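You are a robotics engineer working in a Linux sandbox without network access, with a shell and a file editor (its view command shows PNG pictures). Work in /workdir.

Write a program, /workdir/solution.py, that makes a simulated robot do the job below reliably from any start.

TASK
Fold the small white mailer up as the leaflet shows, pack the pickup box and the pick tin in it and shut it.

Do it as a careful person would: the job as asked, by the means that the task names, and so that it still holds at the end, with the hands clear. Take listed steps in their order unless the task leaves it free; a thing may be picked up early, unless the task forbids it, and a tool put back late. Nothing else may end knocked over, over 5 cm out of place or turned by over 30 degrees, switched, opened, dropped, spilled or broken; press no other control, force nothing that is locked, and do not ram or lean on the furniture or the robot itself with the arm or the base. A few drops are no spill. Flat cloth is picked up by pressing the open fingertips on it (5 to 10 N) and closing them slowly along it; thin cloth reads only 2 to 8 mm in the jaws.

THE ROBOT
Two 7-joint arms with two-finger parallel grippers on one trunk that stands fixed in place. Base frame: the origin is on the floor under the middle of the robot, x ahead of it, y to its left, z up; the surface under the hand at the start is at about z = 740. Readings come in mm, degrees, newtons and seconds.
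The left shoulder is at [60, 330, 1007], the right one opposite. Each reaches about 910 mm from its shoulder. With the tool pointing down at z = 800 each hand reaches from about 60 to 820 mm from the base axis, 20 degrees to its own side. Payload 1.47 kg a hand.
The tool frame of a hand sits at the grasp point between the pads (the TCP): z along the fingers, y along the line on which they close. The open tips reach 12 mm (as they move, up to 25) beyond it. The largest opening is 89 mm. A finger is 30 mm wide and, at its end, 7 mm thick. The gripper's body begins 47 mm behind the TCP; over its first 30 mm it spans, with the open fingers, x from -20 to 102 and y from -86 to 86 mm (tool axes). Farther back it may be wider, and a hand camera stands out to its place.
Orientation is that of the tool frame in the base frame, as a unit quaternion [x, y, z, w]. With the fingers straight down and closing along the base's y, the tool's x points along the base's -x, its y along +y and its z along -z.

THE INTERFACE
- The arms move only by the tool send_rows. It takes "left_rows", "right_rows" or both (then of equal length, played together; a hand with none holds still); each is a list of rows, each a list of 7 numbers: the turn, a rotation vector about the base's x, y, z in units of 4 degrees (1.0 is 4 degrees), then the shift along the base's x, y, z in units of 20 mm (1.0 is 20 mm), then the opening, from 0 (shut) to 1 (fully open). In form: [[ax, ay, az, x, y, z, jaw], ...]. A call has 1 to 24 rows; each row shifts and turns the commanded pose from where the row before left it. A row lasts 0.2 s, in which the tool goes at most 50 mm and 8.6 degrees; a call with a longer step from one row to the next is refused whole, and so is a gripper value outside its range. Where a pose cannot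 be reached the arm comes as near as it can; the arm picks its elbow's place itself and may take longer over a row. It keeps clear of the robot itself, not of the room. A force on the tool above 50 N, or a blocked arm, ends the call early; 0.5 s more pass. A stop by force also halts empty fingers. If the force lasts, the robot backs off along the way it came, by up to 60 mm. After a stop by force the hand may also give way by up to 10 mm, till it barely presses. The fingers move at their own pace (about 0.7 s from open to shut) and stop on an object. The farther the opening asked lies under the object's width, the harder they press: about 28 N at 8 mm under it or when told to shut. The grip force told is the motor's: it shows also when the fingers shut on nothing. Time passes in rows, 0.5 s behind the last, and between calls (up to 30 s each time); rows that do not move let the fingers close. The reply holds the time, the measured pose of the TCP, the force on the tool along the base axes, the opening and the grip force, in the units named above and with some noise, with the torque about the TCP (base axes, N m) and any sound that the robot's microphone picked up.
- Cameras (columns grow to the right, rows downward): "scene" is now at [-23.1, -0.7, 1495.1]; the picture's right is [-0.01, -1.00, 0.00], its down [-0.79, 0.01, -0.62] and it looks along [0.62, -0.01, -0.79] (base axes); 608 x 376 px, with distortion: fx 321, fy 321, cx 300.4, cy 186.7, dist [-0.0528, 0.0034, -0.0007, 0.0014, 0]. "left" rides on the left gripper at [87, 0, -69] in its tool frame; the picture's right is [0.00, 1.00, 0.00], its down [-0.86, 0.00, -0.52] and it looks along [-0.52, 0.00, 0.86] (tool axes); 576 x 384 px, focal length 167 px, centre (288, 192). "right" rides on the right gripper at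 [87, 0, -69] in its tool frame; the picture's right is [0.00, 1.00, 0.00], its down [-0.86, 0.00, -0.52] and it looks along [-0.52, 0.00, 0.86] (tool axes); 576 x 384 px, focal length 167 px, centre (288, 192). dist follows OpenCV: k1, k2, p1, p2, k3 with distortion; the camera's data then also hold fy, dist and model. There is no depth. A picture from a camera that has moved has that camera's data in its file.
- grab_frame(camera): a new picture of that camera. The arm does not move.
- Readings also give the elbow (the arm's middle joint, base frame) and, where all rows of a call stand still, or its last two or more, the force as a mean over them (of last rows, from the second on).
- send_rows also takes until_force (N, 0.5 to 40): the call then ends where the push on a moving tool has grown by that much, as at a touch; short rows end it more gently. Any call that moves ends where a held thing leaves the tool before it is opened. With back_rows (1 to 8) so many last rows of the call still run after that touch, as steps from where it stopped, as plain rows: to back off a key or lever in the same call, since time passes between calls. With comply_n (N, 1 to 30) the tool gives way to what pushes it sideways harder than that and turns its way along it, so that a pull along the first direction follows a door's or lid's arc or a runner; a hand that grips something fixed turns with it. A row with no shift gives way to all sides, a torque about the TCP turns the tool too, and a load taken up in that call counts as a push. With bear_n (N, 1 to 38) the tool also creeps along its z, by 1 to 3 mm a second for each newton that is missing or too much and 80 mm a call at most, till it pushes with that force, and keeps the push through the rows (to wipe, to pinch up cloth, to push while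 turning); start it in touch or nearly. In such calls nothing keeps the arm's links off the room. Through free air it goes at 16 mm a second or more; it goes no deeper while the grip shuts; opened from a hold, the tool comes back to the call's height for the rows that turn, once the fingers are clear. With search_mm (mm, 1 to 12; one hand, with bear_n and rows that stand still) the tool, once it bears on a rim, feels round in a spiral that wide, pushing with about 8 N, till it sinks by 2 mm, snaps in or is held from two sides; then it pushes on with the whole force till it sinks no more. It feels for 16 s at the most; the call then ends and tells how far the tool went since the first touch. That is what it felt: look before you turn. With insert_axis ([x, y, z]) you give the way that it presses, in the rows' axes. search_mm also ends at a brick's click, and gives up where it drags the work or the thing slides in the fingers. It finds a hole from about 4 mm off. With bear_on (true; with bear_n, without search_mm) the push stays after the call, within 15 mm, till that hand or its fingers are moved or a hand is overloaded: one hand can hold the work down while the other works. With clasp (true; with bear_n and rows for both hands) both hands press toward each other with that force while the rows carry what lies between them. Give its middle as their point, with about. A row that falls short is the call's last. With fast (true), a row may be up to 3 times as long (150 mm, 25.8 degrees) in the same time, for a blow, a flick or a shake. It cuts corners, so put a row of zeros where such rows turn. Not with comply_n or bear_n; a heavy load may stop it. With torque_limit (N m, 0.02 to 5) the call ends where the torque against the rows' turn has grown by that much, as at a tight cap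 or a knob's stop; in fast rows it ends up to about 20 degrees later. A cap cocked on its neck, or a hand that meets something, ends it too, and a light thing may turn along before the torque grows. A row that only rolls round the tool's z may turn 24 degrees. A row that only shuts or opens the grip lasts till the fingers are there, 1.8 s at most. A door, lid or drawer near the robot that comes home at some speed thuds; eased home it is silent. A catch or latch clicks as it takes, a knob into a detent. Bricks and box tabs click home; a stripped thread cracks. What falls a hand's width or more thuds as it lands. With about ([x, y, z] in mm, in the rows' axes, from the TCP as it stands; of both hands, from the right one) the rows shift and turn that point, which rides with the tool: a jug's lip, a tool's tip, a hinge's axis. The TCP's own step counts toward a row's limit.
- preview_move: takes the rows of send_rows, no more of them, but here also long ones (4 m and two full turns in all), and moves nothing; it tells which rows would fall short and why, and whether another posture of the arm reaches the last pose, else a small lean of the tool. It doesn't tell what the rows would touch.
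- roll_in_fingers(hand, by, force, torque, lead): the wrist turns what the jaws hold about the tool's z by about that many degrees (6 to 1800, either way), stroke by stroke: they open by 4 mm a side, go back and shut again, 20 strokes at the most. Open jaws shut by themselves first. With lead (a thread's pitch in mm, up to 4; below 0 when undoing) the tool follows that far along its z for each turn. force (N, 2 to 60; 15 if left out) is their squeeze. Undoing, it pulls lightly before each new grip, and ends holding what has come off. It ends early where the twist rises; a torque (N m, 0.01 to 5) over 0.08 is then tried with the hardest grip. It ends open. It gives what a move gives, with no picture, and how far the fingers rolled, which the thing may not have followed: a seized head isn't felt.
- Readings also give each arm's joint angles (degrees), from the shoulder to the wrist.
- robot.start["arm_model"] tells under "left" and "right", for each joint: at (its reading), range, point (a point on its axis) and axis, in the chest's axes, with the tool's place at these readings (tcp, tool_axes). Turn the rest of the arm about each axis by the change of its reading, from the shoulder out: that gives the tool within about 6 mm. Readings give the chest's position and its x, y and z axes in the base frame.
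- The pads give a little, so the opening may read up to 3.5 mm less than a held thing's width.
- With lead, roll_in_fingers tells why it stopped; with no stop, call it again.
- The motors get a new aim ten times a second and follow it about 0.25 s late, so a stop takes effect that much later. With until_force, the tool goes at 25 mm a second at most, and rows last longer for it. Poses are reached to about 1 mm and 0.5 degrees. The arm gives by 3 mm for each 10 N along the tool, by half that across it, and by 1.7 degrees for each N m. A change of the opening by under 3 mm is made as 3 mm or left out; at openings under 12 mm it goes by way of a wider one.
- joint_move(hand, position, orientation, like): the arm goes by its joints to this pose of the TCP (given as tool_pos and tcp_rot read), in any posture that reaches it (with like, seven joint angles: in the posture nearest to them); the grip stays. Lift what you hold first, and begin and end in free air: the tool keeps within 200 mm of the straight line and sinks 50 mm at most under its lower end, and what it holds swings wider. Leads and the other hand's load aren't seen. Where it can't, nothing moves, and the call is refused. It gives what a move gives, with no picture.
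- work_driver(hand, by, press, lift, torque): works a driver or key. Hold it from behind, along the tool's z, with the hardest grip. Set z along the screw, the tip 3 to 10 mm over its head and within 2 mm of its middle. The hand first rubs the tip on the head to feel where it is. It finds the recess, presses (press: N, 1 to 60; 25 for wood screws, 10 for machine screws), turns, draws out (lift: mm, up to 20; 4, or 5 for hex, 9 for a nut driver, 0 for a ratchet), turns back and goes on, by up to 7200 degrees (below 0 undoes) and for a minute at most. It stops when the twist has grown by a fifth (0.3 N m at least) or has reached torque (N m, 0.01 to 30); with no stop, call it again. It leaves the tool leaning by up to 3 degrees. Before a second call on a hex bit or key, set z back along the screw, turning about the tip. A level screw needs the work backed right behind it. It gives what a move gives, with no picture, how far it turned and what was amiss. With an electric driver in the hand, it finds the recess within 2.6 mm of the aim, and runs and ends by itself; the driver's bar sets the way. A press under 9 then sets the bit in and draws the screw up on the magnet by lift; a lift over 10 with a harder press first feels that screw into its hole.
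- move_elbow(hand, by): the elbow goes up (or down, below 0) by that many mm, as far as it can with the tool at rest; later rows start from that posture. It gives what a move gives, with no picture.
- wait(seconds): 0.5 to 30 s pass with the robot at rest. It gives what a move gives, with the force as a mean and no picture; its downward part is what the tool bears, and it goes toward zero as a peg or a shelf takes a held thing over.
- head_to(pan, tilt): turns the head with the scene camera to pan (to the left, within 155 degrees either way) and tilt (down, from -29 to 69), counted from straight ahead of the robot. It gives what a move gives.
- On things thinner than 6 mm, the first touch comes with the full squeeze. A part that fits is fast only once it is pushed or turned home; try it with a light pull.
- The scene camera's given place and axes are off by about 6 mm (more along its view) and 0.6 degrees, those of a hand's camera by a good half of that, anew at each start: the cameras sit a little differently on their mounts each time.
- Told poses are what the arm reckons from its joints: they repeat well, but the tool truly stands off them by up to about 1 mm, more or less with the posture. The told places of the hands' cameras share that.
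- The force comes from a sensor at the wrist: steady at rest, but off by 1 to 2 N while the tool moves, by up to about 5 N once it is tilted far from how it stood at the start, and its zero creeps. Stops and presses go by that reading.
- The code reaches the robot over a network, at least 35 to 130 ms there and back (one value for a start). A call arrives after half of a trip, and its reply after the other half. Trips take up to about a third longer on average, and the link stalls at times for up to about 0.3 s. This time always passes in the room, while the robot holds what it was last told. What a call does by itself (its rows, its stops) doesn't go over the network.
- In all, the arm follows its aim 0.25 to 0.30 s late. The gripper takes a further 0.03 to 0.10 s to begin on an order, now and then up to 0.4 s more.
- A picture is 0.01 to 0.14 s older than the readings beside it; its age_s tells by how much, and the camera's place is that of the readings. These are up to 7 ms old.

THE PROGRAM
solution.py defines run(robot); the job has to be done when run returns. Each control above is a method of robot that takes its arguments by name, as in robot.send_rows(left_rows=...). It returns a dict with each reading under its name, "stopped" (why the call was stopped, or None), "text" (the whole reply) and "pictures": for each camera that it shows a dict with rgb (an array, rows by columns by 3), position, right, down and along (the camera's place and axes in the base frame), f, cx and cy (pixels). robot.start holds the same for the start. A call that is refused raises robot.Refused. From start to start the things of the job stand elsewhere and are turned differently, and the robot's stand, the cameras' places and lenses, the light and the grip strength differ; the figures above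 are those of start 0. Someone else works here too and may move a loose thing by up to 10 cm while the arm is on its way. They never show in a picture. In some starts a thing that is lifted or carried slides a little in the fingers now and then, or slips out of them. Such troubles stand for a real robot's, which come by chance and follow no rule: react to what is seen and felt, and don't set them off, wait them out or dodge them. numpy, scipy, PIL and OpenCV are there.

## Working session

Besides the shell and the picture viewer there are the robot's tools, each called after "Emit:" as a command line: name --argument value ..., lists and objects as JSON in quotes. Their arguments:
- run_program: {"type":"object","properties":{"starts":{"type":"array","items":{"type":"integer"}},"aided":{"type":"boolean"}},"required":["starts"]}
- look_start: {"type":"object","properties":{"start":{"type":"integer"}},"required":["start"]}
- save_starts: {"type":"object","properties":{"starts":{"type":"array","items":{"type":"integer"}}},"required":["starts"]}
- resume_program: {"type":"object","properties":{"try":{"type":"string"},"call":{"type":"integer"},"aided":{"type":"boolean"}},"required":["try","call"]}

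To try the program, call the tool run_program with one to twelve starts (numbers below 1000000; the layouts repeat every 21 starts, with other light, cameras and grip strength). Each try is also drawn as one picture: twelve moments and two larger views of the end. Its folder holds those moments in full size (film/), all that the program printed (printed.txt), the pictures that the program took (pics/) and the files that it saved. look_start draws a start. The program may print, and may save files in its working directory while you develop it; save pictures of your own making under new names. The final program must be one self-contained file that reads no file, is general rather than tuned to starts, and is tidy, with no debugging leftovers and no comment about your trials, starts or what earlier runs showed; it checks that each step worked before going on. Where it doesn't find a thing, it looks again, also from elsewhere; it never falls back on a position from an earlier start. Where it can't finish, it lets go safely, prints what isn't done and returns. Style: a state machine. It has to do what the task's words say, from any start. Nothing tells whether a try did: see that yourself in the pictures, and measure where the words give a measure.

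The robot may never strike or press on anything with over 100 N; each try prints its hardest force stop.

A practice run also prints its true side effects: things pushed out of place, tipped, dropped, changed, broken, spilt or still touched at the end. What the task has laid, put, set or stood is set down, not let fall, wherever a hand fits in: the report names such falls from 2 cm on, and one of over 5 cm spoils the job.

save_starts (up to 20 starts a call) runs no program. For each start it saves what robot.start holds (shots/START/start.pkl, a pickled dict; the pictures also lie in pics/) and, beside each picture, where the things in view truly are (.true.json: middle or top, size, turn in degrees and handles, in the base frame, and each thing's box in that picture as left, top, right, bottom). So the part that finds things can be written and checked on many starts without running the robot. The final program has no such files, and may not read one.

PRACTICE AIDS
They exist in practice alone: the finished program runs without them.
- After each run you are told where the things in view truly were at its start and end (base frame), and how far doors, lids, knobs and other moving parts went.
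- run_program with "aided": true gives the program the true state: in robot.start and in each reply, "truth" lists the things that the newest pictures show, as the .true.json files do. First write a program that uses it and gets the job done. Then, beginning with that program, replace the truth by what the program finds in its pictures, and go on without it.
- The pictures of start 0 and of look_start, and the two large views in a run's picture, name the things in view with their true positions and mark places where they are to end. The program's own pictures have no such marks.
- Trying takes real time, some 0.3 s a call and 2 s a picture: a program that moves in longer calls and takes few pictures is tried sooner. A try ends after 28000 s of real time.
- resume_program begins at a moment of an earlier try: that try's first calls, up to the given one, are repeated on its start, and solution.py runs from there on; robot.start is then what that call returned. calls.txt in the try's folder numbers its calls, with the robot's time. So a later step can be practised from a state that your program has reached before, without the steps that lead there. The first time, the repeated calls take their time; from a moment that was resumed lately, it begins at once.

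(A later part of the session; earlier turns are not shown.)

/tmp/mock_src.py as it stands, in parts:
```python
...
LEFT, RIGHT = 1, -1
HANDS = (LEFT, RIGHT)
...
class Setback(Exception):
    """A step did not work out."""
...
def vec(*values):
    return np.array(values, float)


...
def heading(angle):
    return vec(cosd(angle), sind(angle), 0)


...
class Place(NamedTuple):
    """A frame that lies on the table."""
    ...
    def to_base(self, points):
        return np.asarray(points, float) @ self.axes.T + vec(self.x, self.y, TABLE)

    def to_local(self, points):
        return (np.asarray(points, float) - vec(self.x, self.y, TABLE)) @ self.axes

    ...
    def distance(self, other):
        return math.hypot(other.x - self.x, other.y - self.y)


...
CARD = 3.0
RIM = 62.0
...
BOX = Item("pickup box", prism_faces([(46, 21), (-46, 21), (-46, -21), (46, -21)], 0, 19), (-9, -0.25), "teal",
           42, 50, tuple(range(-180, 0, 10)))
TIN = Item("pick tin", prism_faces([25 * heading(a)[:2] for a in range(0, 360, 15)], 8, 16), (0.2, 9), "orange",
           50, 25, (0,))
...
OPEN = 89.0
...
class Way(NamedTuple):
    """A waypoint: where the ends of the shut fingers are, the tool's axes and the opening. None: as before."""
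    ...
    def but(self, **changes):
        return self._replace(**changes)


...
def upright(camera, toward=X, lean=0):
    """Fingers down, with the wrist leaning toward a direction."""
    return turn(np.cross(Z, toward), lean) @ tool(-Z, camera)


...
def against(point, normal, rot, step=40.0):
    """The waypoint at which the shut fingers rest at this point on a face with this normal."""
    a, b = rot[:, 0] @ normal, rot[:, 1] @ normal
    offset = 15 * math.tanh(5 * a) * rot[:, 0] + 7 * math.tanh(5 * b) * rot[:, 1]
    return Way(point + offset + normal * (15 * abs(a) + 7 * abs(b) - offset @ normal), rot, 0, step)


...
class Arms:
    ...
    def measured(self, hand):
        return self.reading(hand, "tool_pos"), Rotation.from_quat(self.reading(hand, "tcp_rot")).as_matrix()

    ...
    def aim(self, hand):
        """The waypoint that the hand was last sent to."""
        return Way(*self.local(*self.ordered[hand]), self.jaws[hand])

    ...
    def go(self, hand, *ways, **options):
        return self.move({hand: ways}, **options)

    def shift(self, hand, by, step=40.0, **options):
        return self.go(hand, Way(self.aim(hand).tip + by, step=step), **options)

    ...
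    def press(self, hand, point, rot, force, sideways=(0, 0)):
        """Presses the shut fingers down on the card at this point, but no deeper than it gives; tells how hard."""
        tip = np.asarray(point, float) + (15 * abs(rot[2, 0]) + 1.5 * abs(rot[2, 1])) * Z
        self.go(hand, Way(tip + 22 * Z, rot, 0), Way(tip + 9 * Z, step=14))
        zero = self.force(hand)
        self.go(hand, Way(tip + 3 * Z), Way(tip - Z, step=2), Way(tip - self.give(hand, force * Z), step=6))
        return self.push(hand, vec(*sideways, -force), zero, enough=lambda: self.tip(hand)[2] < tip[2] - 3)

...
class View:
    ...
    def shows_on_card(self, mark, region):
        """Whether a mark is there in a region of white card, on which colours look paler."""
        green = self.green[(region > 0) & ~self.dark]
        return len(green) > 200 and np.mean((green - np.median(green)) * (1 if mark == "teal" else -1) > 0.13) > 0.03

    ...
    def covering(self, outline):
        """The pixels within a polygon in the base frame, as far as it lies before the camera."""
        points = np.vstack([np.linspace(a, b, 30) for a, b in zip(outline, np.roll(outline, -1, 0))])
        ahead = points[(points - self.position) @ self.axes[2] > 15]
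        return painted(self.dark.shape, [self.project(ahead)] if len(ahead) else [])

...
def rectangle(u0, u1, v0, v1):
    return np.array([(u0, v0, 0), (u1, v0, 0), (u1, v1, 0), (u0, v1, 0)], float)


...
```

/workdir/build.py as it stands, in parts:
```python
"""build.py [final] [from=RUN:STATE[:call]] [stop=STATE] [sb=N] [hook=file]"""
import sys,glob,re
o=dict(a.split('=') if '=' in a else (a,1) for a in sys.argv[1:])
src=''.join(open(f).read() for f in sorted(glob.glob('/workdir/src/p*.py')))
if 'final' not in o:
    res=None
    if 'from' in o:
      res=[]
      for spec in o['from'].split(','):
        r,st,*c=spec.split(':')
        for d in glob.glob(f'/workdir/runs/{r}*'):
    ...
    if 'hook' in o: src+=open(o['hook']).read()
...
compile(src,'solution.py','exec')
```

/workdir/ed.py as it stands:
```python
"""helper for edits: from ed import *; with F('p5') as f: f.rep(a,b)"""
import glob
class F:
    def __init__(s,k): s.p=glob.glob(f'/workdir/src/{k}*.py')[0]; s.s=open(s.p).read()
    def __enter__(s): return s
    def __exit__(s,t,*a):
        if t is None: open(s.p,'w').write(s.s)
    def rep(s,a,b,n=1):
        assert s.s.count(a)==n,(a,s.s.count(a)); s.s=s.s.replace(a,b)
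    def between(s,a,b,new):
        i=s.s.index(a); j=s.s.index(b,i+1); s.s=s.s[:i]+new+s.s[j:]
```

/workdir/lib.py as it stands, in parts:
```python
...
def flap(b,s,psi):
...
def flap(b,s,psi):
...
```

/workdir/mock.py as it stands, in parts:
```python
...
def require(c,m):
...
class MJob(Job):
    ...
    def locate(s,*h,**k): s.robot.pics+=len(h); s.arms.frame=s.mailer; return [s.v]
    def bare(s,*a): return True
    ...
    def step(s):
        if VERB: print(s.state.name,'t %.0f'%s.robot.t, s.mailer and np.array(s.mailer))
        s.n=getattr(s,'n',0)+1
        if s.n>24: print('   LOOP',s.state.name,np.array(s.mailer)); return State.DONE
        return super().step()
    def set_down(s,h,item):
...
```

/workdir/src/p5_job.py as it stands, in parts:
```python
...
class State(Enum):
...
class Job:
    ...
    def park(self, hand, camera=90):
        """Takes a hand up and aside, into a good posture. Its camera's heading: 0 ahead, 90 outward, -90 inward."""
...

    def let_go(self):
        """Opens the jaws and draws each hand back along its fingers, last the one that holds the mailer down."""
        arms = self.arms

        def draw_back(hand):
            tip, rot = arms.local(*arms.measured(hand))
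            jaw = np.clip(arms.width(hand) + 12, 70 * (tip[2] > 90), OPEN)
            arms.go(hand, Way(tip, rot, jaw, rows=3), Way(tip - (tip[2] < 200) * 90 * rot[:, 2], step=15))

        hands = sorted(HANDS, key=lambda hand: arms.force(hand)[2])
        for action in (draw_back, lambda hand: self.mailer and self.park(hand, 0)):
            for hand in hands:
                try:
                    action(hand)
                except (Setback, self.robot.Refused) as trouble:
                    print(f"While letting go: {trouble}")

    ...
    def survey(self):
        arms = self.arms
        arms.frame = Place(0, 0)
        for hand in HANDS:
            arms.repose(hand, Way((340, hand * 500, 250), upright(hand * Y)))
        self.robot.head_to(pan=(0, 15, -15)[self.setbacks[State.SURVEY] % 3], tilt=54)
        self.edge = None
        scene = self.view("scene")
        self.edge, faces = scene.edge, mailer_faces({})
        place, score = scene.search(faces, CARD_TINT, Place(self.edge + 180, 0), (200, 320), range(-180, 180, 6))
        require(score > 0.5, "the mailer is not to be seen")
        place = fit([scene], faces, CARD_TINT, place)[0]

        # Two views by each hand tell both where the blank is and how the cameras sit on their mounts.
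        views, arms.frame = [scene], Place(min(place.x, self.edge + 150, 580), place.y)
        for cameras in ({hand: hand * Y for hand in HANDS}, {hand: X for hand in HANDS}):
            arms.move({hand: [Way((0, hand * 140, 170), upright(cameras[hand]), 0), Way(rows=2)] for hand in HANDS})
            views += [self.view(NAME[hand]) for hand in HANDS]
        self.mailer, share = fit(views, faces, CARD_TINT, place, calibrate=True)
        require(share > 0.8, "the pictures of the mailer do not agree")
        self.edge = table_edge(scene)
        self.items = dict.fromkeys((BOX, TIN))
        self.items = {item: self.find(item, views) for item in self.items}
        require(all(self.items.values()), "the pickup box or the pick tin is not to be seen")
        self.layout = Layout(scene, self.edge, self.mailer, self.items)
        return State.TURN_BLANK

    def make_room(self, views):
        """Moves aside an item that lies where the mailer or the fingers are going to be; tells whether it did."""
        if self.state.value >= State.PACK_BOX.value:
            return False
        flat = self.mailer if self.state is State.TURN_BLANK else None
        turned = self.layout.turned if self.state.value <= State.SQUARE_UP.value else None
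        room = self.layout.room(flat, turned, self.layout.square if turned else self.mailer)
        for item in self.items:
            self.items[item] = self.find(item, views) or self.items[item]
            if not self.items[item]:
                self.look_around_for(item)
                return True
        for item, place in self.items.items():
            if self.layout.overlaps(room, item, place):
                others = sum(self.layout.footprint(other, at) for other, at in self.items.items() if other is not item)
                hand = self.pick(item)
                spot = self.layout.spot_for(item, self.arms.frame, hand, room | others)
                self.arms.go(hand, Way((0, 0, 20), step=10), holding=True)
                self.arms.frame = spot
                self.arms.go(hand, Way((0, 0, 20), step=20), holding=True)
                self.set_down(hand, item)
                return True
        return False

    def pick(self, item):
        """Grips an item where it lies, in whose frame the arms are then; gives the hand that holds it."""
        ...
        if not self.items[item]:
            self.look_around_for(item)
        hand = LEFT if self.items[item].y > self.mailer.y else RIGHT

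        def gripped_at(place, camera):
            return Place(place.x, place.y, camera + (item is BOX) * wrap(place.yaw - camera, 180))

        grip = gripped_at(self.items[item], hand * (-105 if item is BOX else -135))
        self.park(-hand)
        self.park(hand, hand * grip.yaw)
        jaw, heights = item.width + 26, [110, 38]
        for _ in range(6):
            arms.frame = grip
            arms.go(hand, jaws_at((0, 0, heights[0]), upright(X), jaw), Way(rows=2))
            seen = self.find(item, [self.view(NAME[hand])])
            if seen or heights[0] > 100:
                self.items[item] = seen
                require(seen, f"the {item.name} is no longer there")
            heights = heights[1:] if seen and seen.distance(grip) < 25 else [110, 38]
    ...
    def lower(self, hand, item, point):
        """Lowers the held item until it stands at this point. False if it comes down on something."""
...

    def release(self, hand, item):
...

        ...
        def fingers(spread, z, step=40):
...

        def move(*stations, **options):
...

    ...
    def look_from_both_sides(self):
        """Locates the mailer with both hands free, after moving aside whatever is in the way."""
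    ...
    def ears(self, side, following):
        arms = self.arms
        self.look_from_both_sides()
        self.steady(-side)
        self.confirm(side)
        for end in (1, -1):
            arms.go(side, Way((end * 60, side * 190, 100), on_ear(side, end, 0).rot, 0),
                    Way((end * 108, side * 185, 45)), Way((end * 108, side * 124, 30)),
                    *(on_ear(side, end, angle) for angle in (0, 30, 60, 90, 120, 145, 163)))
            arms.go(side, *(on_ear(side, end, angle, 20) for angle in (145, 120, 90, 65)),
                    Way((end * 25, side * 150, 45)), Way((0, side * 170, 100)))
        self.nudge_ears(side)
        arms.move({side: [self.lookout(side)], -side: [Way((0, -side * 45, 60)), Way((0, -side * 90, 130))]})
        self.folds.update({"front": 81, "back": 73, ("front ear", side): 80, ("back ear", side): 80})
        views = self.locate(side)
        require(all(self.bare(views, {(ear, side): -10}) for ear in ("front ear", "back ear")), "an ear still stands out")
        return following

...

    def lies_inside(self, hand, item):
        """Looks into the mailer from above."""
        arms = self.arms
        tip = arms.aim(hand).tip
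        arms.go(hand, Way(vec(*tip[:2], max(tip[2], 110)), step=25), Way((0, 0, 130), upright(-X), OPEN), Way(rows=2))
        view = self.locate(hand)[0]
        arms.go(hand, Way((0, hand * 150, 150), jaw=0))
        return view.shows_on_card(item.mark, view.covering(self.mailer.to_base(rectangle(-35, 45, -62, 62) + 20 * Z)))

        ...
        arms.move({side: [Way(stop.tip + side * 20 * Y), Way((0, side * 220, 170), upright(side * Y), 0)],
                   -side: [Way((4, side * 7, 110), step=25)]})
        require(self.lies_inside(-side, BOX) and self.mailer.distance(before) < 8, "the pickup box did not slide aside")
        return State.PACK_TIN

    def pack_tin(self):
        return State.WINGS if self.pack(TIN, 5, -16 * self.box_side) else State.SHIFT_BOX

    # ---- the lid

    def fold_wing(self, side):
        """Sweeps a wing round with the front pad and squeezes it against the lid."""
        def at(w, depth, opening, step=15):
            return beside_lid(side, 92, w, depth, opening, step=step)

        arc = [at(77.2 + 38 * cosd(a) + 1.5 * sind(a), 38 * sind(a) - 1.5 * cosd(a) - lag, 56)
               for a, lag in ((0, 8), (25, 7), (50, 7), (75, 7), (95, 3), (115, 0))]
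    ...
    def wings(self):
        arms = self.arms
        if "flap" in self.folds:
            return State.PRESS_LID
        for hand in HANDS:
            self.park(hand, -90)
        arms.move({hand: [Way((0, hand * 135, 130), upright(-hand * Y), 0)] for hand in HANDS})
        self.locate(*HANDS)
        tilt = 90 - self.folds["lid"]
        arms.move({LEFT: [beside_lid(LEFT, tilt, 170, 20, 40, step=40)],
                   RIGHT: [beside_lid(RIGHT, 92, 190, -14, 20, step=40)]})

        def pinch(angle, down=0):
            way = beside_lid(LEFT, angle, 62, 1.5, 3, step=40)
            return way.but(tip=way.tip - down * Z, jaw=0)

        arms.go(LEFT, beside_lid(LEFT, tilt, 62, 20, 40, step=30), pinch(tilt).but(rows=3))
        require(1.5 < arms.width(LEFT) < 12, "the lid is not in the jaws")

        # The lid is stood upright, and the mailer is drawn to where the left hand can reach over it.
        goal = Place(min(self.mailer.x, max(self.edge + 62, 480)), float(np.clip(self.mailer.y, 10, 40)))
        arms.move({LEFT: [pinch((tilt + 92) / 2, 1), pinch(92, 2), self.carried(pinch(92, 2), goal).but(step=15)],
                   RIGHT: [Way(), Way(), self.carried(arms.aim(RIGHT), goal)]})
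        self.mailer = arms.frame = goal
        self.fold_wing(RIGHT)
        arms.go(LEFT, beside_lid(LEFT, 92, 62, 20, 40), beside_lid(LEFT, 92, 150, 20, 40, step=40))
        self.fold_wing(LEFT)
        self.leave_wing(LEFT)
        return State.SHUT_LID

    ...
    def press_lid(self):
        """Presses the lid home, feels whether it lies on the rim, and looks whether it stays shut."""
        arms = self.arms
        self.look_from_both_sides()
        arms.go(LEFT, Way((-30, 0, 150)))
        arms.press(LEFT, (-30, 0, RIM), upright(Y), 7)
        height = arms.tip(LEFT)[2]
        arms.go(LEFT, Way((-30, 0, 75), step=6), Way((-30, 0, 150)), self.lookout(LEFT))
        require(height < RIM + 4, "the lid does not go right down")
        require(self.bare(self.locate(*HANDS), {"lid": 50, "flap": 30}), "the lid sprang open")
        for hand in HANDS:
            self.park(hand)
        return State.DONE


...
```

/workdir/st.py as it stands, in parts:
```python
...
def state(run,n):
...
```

```bash
cd /workdir; cp -r src src_067; cat > e3.py <<'E'
from ed import *
with F('p5') as f:
    f.between('    def lies_inside(','    # ---- the lid','''    def look_from_above(self, hand, height=130):
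        """Locates the folded mailer from between a hand's open fingers."""
        tip = self.arms.aim(hand).tip
        self.arms.go(hand, Way(vec(*tip[:2], max(tip[2], height - 20)), step=25),
                     Way((0, 0, height), upright(-X), OPEN), Way(rows=2))
        return self.locate(hand)[0]

    def lies_inside(self, hand, item):
        view = self.look_from_above(hand)
        return view.shows_on_card(item.mark, view.covering(self.mailer.to_base(rectangle(-35, 45, -62, 62) + 20 * Z)))

    def pack(self, item, u, v):
        """Sets an item down in the mailer, lengthwise from front to back. If it doesn't go in, it is put back."""
        arms = self.arms
        if self.setbacks[self.state]:
            self.park(LEFT, -160)
            if self.lies_inside(LEFT, item):
                return True
        hand = self.pick(item)
        origin = arms.frame
        arms.go(hand, Way((0, 0, 38), step=16), holding=True)
        arms.frame = self.mailer
        tip, rot, *_ = arms.aim(hand)
        route = [Way(vec(tip[0], hand * max(hand * tip[1], 230), 38), rot),
                 Way((0, hand * 190, 38), upright(heading(hand * -160))), Way((0, hand * 165, 85)),
                 Way((u, v, 85), upright(-X))]
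        arms.go(hand, *route, Way(rows=2), holding=True)
        self.locate(hand)
        arms.go(hand, Way((u, v, 78), upright(-X)), holding=True)
        if not self.lower(hand, item, (u, v, CARD)):
            arms.go(hand, *route[::-1], holding=True)
            arms.frame = origin
            arms.go(hand, Way((0, 0, 38), upright(X)), holding=True)
            self.set_down(hand, item)
            return False
        if item is BOX:  # Only against the back wall does the box leave room for the flap.
            tip = arms.tip(hand) + 3 * Z
            arms.go(hand, Way(tip), Way(tip + 10 * X, step=4), holding=True)
            self.lower(hand, item, (u + 10, v, CARD))
        self.release(hand, item)
        require(self.lies_inside(hand, item), f"the {item.name} is not in the mailer")
        return True

    def pack_box(self):
        return State.SHIFT_BOX if self.pack(BOX, 0, 15 * self.box_side) else State.PACK_BOX

    def shift_box(self):
        """Pushes the box to one side to make room for the tin, while the other hand backs the mailer up."""
        arms, side = self.arms, self.box_side
        self.park_both({side: 90, -side: -160})
        self.look_from_above(-side)
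        before, stop = self.mailer, against(vec(4, side * 92, 22), side * Y, upright(side * Y, side * Y, 38)).but(jaw=40)
        arms.move({side: [stop.but(tip=stop.tip + (0, side * 50, 60)), stop.but(tip=stop.tip + side * 15 * Y),
                          stop.but(step=8)],
                   -side: [Way((4, -side * 28, 110), upright(-X), 0), Way((4, -side * 28, 45))]})
        arms.go(-side, Way((4, -side * 28, 9), step=5), until_force=6)
        z = arms.tip(-side)[2]
        if z > 18:
            self.box_side = -side
            raise Setback("the finger came down on the pickup box")
        arms.go(-side, Way((4, side * 15, z), step=8), Way((4, side * 7, z + 3)))
        arms.go(side, Way(stop.tip + side * 20 * Y), Way((0, side * 240, 170), upright(side * Y), 0))
        require(self.lies_inside(-side, BOX) and self.mailer.distance(before) < 8, "the pickup box did not slide aside")
        return State.PACK_TIN

    def pack_tin(self):
        return State.WINGS if self.pack(TIN, 5, -16 * self.box_side) else State.SHIFT_BOX

''')
    f.rep('''    def let_go(self):''','''    def park_both(self, cameras=None):
        """Parks first the hand that is nearer to the mailer."""
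        for hand in sorted(HANDS, key=lambda hand: hand * self.mailer.to_local(self.arms.measured(hand)[0])[1]):
            self.park(hand, cameras[hand] if cameras else 90)

    def let_go(self):''')
    f.rep('''        self.park(-hand)
        self.park(hand, hand * grip.yaw)
''','''        self.park_both({hand: hand * grip.yaw, -hand: 90})
''')
    f.rep('''        for hand in HANDS:
            self.park(hand)
        arms.frame = Place(0, 0)
''','''        self.park_both()
        arms.frame = Place(0, 0)
''')
    f.rep('''            for hand in HANDS:
                self.park(hand)
            self.arms.move({hand: [self.lookout''','''            self.park_both()
            self.arms.move({hand: [self.lookout''')
    f.rep('''        for hand in HANDS:
            self.park(hand, -90)
        arms.move({hand: [Way((0, hand * 135, 130), upright(-hand * Y), 0)] for hand in HANDS})
        self.locate(*HANDS)
''','''        self.park_both({LEFT: -160, RIGHT: -90})
        self.look_from_above(LEFT)
        arms.go(LEFT, Way((-30, 100, 130), jaw=40))
        arms.move({hand: [Way((-20, hand * 170, 130), upright(-hand * Y), 40)] for hand in HANDS})
''')
    f.rep('''        self.fold_wing(RIGHT)
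''','''        self.fold_wing(RIGHT)
        arms.shift(RIGHT, -2 * Z)
''')
    f.between('        self.look_from_both_sides()\n        arms.go(LEFT, Way((-30, 0, 150)))','        return State.DONE','''        self.park_both({LEFT: -160, RIGHT: 90})
        self.look_from_above(LEFT, 170)
        arms.go(LEFT, Way((-30, 0, 150), jaw=0))
        arms.press(LEFT, (-30, 0, RIM), upright(-X), 7)
        height = arms.tip(LEFT)[2]
        require(height < RIM + 4, "the lid does not go right down")
        require(self.bare([self.look_from_above(LEFT, 170)], {"lid": 50, "flap": 30}), "the lid sprang open")
        self.park(LEFT, -160)
''')
    f.rep('''        height = arms.tip(LEFT)[2]
        require(height < RIM + 4,''','''        require(arms.tip(LEFT)[2] < RIM + 4,''')
    f.rep('''        if self.state.value >= State.PACK_BOX.value:
            return False
''','')
E
python3 e3.py && python3 build.py sb=3 && timeout 500 python3 mock.py 0 1 4 9 2>&1 | grep -v "crease.*arms close\|jump\|^The mailer\|shut_lid.*close\|near end [0-6]$" | tail -40; grep -h "press_lid.*|L" runs/067_start{0,5}/log.txt | cut -c1-120
```

```text
start 0 edge 392 turned [500.  30. -80.] square [500. -20.   0.] t 516 calls 226 pics 51
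   moved pickup box in TURN_BLANK to [697. 272. -77.]
   moved pick tin in TURN_BLANK to [ 689. -416.  135.]
start 1 edge 482 turned [560. -60. -80.] square [542.   0.   0.] t 578 calls 254 pics 59
   moved pickup box in TURN_BLANK to [ 515.  320. -112.]
start 4 edge 340 turned [455.  30. -80.] square [480.   0.   0.] t 568 calls 248 pics 61
   moved pickup box in TURN_BLANK to [ 627.  276. -111.]
start 9 edge 424 turned [502.  30. -80.] square [500.   0.   0.] t 552 calls 240 pics 55
303 589.9 press_lid:1639>look_from_both_sides:1351  |L -0.5,150.4,150.7 F-0.4,0.4,0.5 w0.0 |R -0.2,-150.1,150.8 F0.0,0.9
307 591.9 press_lid:1640  |L -29.8,0.7,150.5 F-0.3,0.2,0.7 w0.0 # 
308 593.1 press_lid:1641  |L -30.2,0.6,71.0 F-0.4,0.3,0.5 w0.0 # 
309 594.5 press_lid:1641  |L -32.2,1.6,59.4 F0.3,-0.5,2.4 w0.0 # 
310 595.3 press_lid:1641  |L -32.5,2.0,59.1 F1.0,0.0,7.1 w0.0 # 
311 596.2 press_lid:1641  |L -32.6,2.0,59.1 F0.6,-0.6,5.8 w0.0 # 
312 597.0 press_lid:1641  |L -32.6,2.0,59.1 F-0.1,-0.0,7.6 w0.0 # 
313 600.4 press_lid:1643  |L 0.3,149.0,150.4 F-0.4,0.3,0.7 w0.0 # 
317 602.9 press_lid:1647>park:1001  |L -0.7,269.2,249.6 F-0.5,0.4,0.3 w0.0 # 
318 604.7 press_lid:1647>park:1003  |L -0.6,270.3,250.0 F-0.8,0.5,0.6 w0.0 # 
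310 599.3 press_lid:1639>look_from_both_sides:1351  |L -0.2,149.8,149.4 F-0.6,0.4,-0.2 w0.0 |R -0.3,-149.9,149.6 F0.0,-0
314 601.3 press_lid:1640  |L -29.6,0.6,149.6 F-0.3,0.5,0.1 w0.0 # 
315 602.7 press_lid:1641  |L -29.5,0.3,70.3 F-0.1,0.2,0.3 w0.0 # 
316 604.1 press_lid:1641  |L -30.9,0.6,59.2 F0.7,-0.9,2.7 w0.0 # 
317 604.9 press_lid:1641  |L -31.1,0.6,59.1 F2.3,-0.3,5.6 w0.0 # 
318 605.6 press_lid:1641  |L -31.1,0.6,59.1 F1.2,-1.6,5.6 w0.0 # 
319 606.5 press_lid:1641  |L -31.2,0.6,59.0 F-1.1,0.7,7.0 w0.0 # 
320 609.0 press_lid:1643  |L 1.0,150.0,150.5 F-0.4,-0.1,0.0 w0.0 # 
324 611.5 press_lid:1647>park:1001  |L 0.2,270.8,249.6 F-0.1,0.0,-0.4 w0.0 # 
325 612.5 press_lid:1647>park:1003  |L 0.3,270.4,249.9 F-0.4,0.0,-0.4 w0.0 # 
```

```bash
cd /workdir && ls && wc -l src/*.py && cat build.py | head -80
```

```text
an.py
brace.py
build.py
cal.py
cal2.py
cal3.py
chk.py
cmp.py
e1.py
e2.py
e3.py
ed.py
ev.py
fitc.py
fr.py
geo.py
h1.py
h2.py
h3.py
h4.py
held.py
js.py
kin.py
latch.py
lg.py
lib.py
mk.py
mock.py
mont.py
ortho.py
overlay.py
pics
rec.py
runs
shares.py
shots
show.py
solution.py
src
src_048
src_055
src_058
src_065
src_066
src_067
st.py
start0
t.py
t1.py
t2.py
t3.py
t4.py
t5.py
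tab.py
top.py
tv.py
v
vf.py
  172 src/p1_base.py
  268 src/p2_arms.py
  232 src/p3_eyes.py
  113 src/p4_plan.py
  867 src/p5_job.py
 1652 total
"""build.py [final] [from=RUN:STATE[:call]] [stop=STATE] [sb=N] [hook=file]"""
import sys,glob,re
o=dict(a.split('=') if '=' in a else (a,1) for a in sys.argv[1:])
src=''.join(open(f).read() for f in sorted(glob.glob('/workdir/src/p*.py')))
if 'final' not in o:
    res=None
    if 'from' in o:
      res=[]
      for spec in o['from'].split(','):
        r,st,*c=spec.split(':')
        for d in glob.glob(f'/workdir/runs/{r}*'):
          for f in sorted(glob.glob(d+f'/st_{int(c[0]):03d}_{st}.b64' if c else d+f'/st_*_{st}.b64'))[:1]:
            res.append(open(f).read()); print('resume: try',d.split('/')[-1],'call',int(re.search(r'/st_(\d+)',f)[1]))
    src+=open('/workdir/overlay.py').read()+f"\nHOOK=None\nRESUME={res!r}\nSTOP_AT={o.get('stop')!r}\nTRUTH={'truth' in o}\nMAX_SETBACKS={int(o.get('sb',0))}\n"
    if 'hook' in o: src+=open(o['hook']).read()
open(o.get('out','/workdir/solution.py'),'w').write(src)
compile(src,'solution.py','exec')
```

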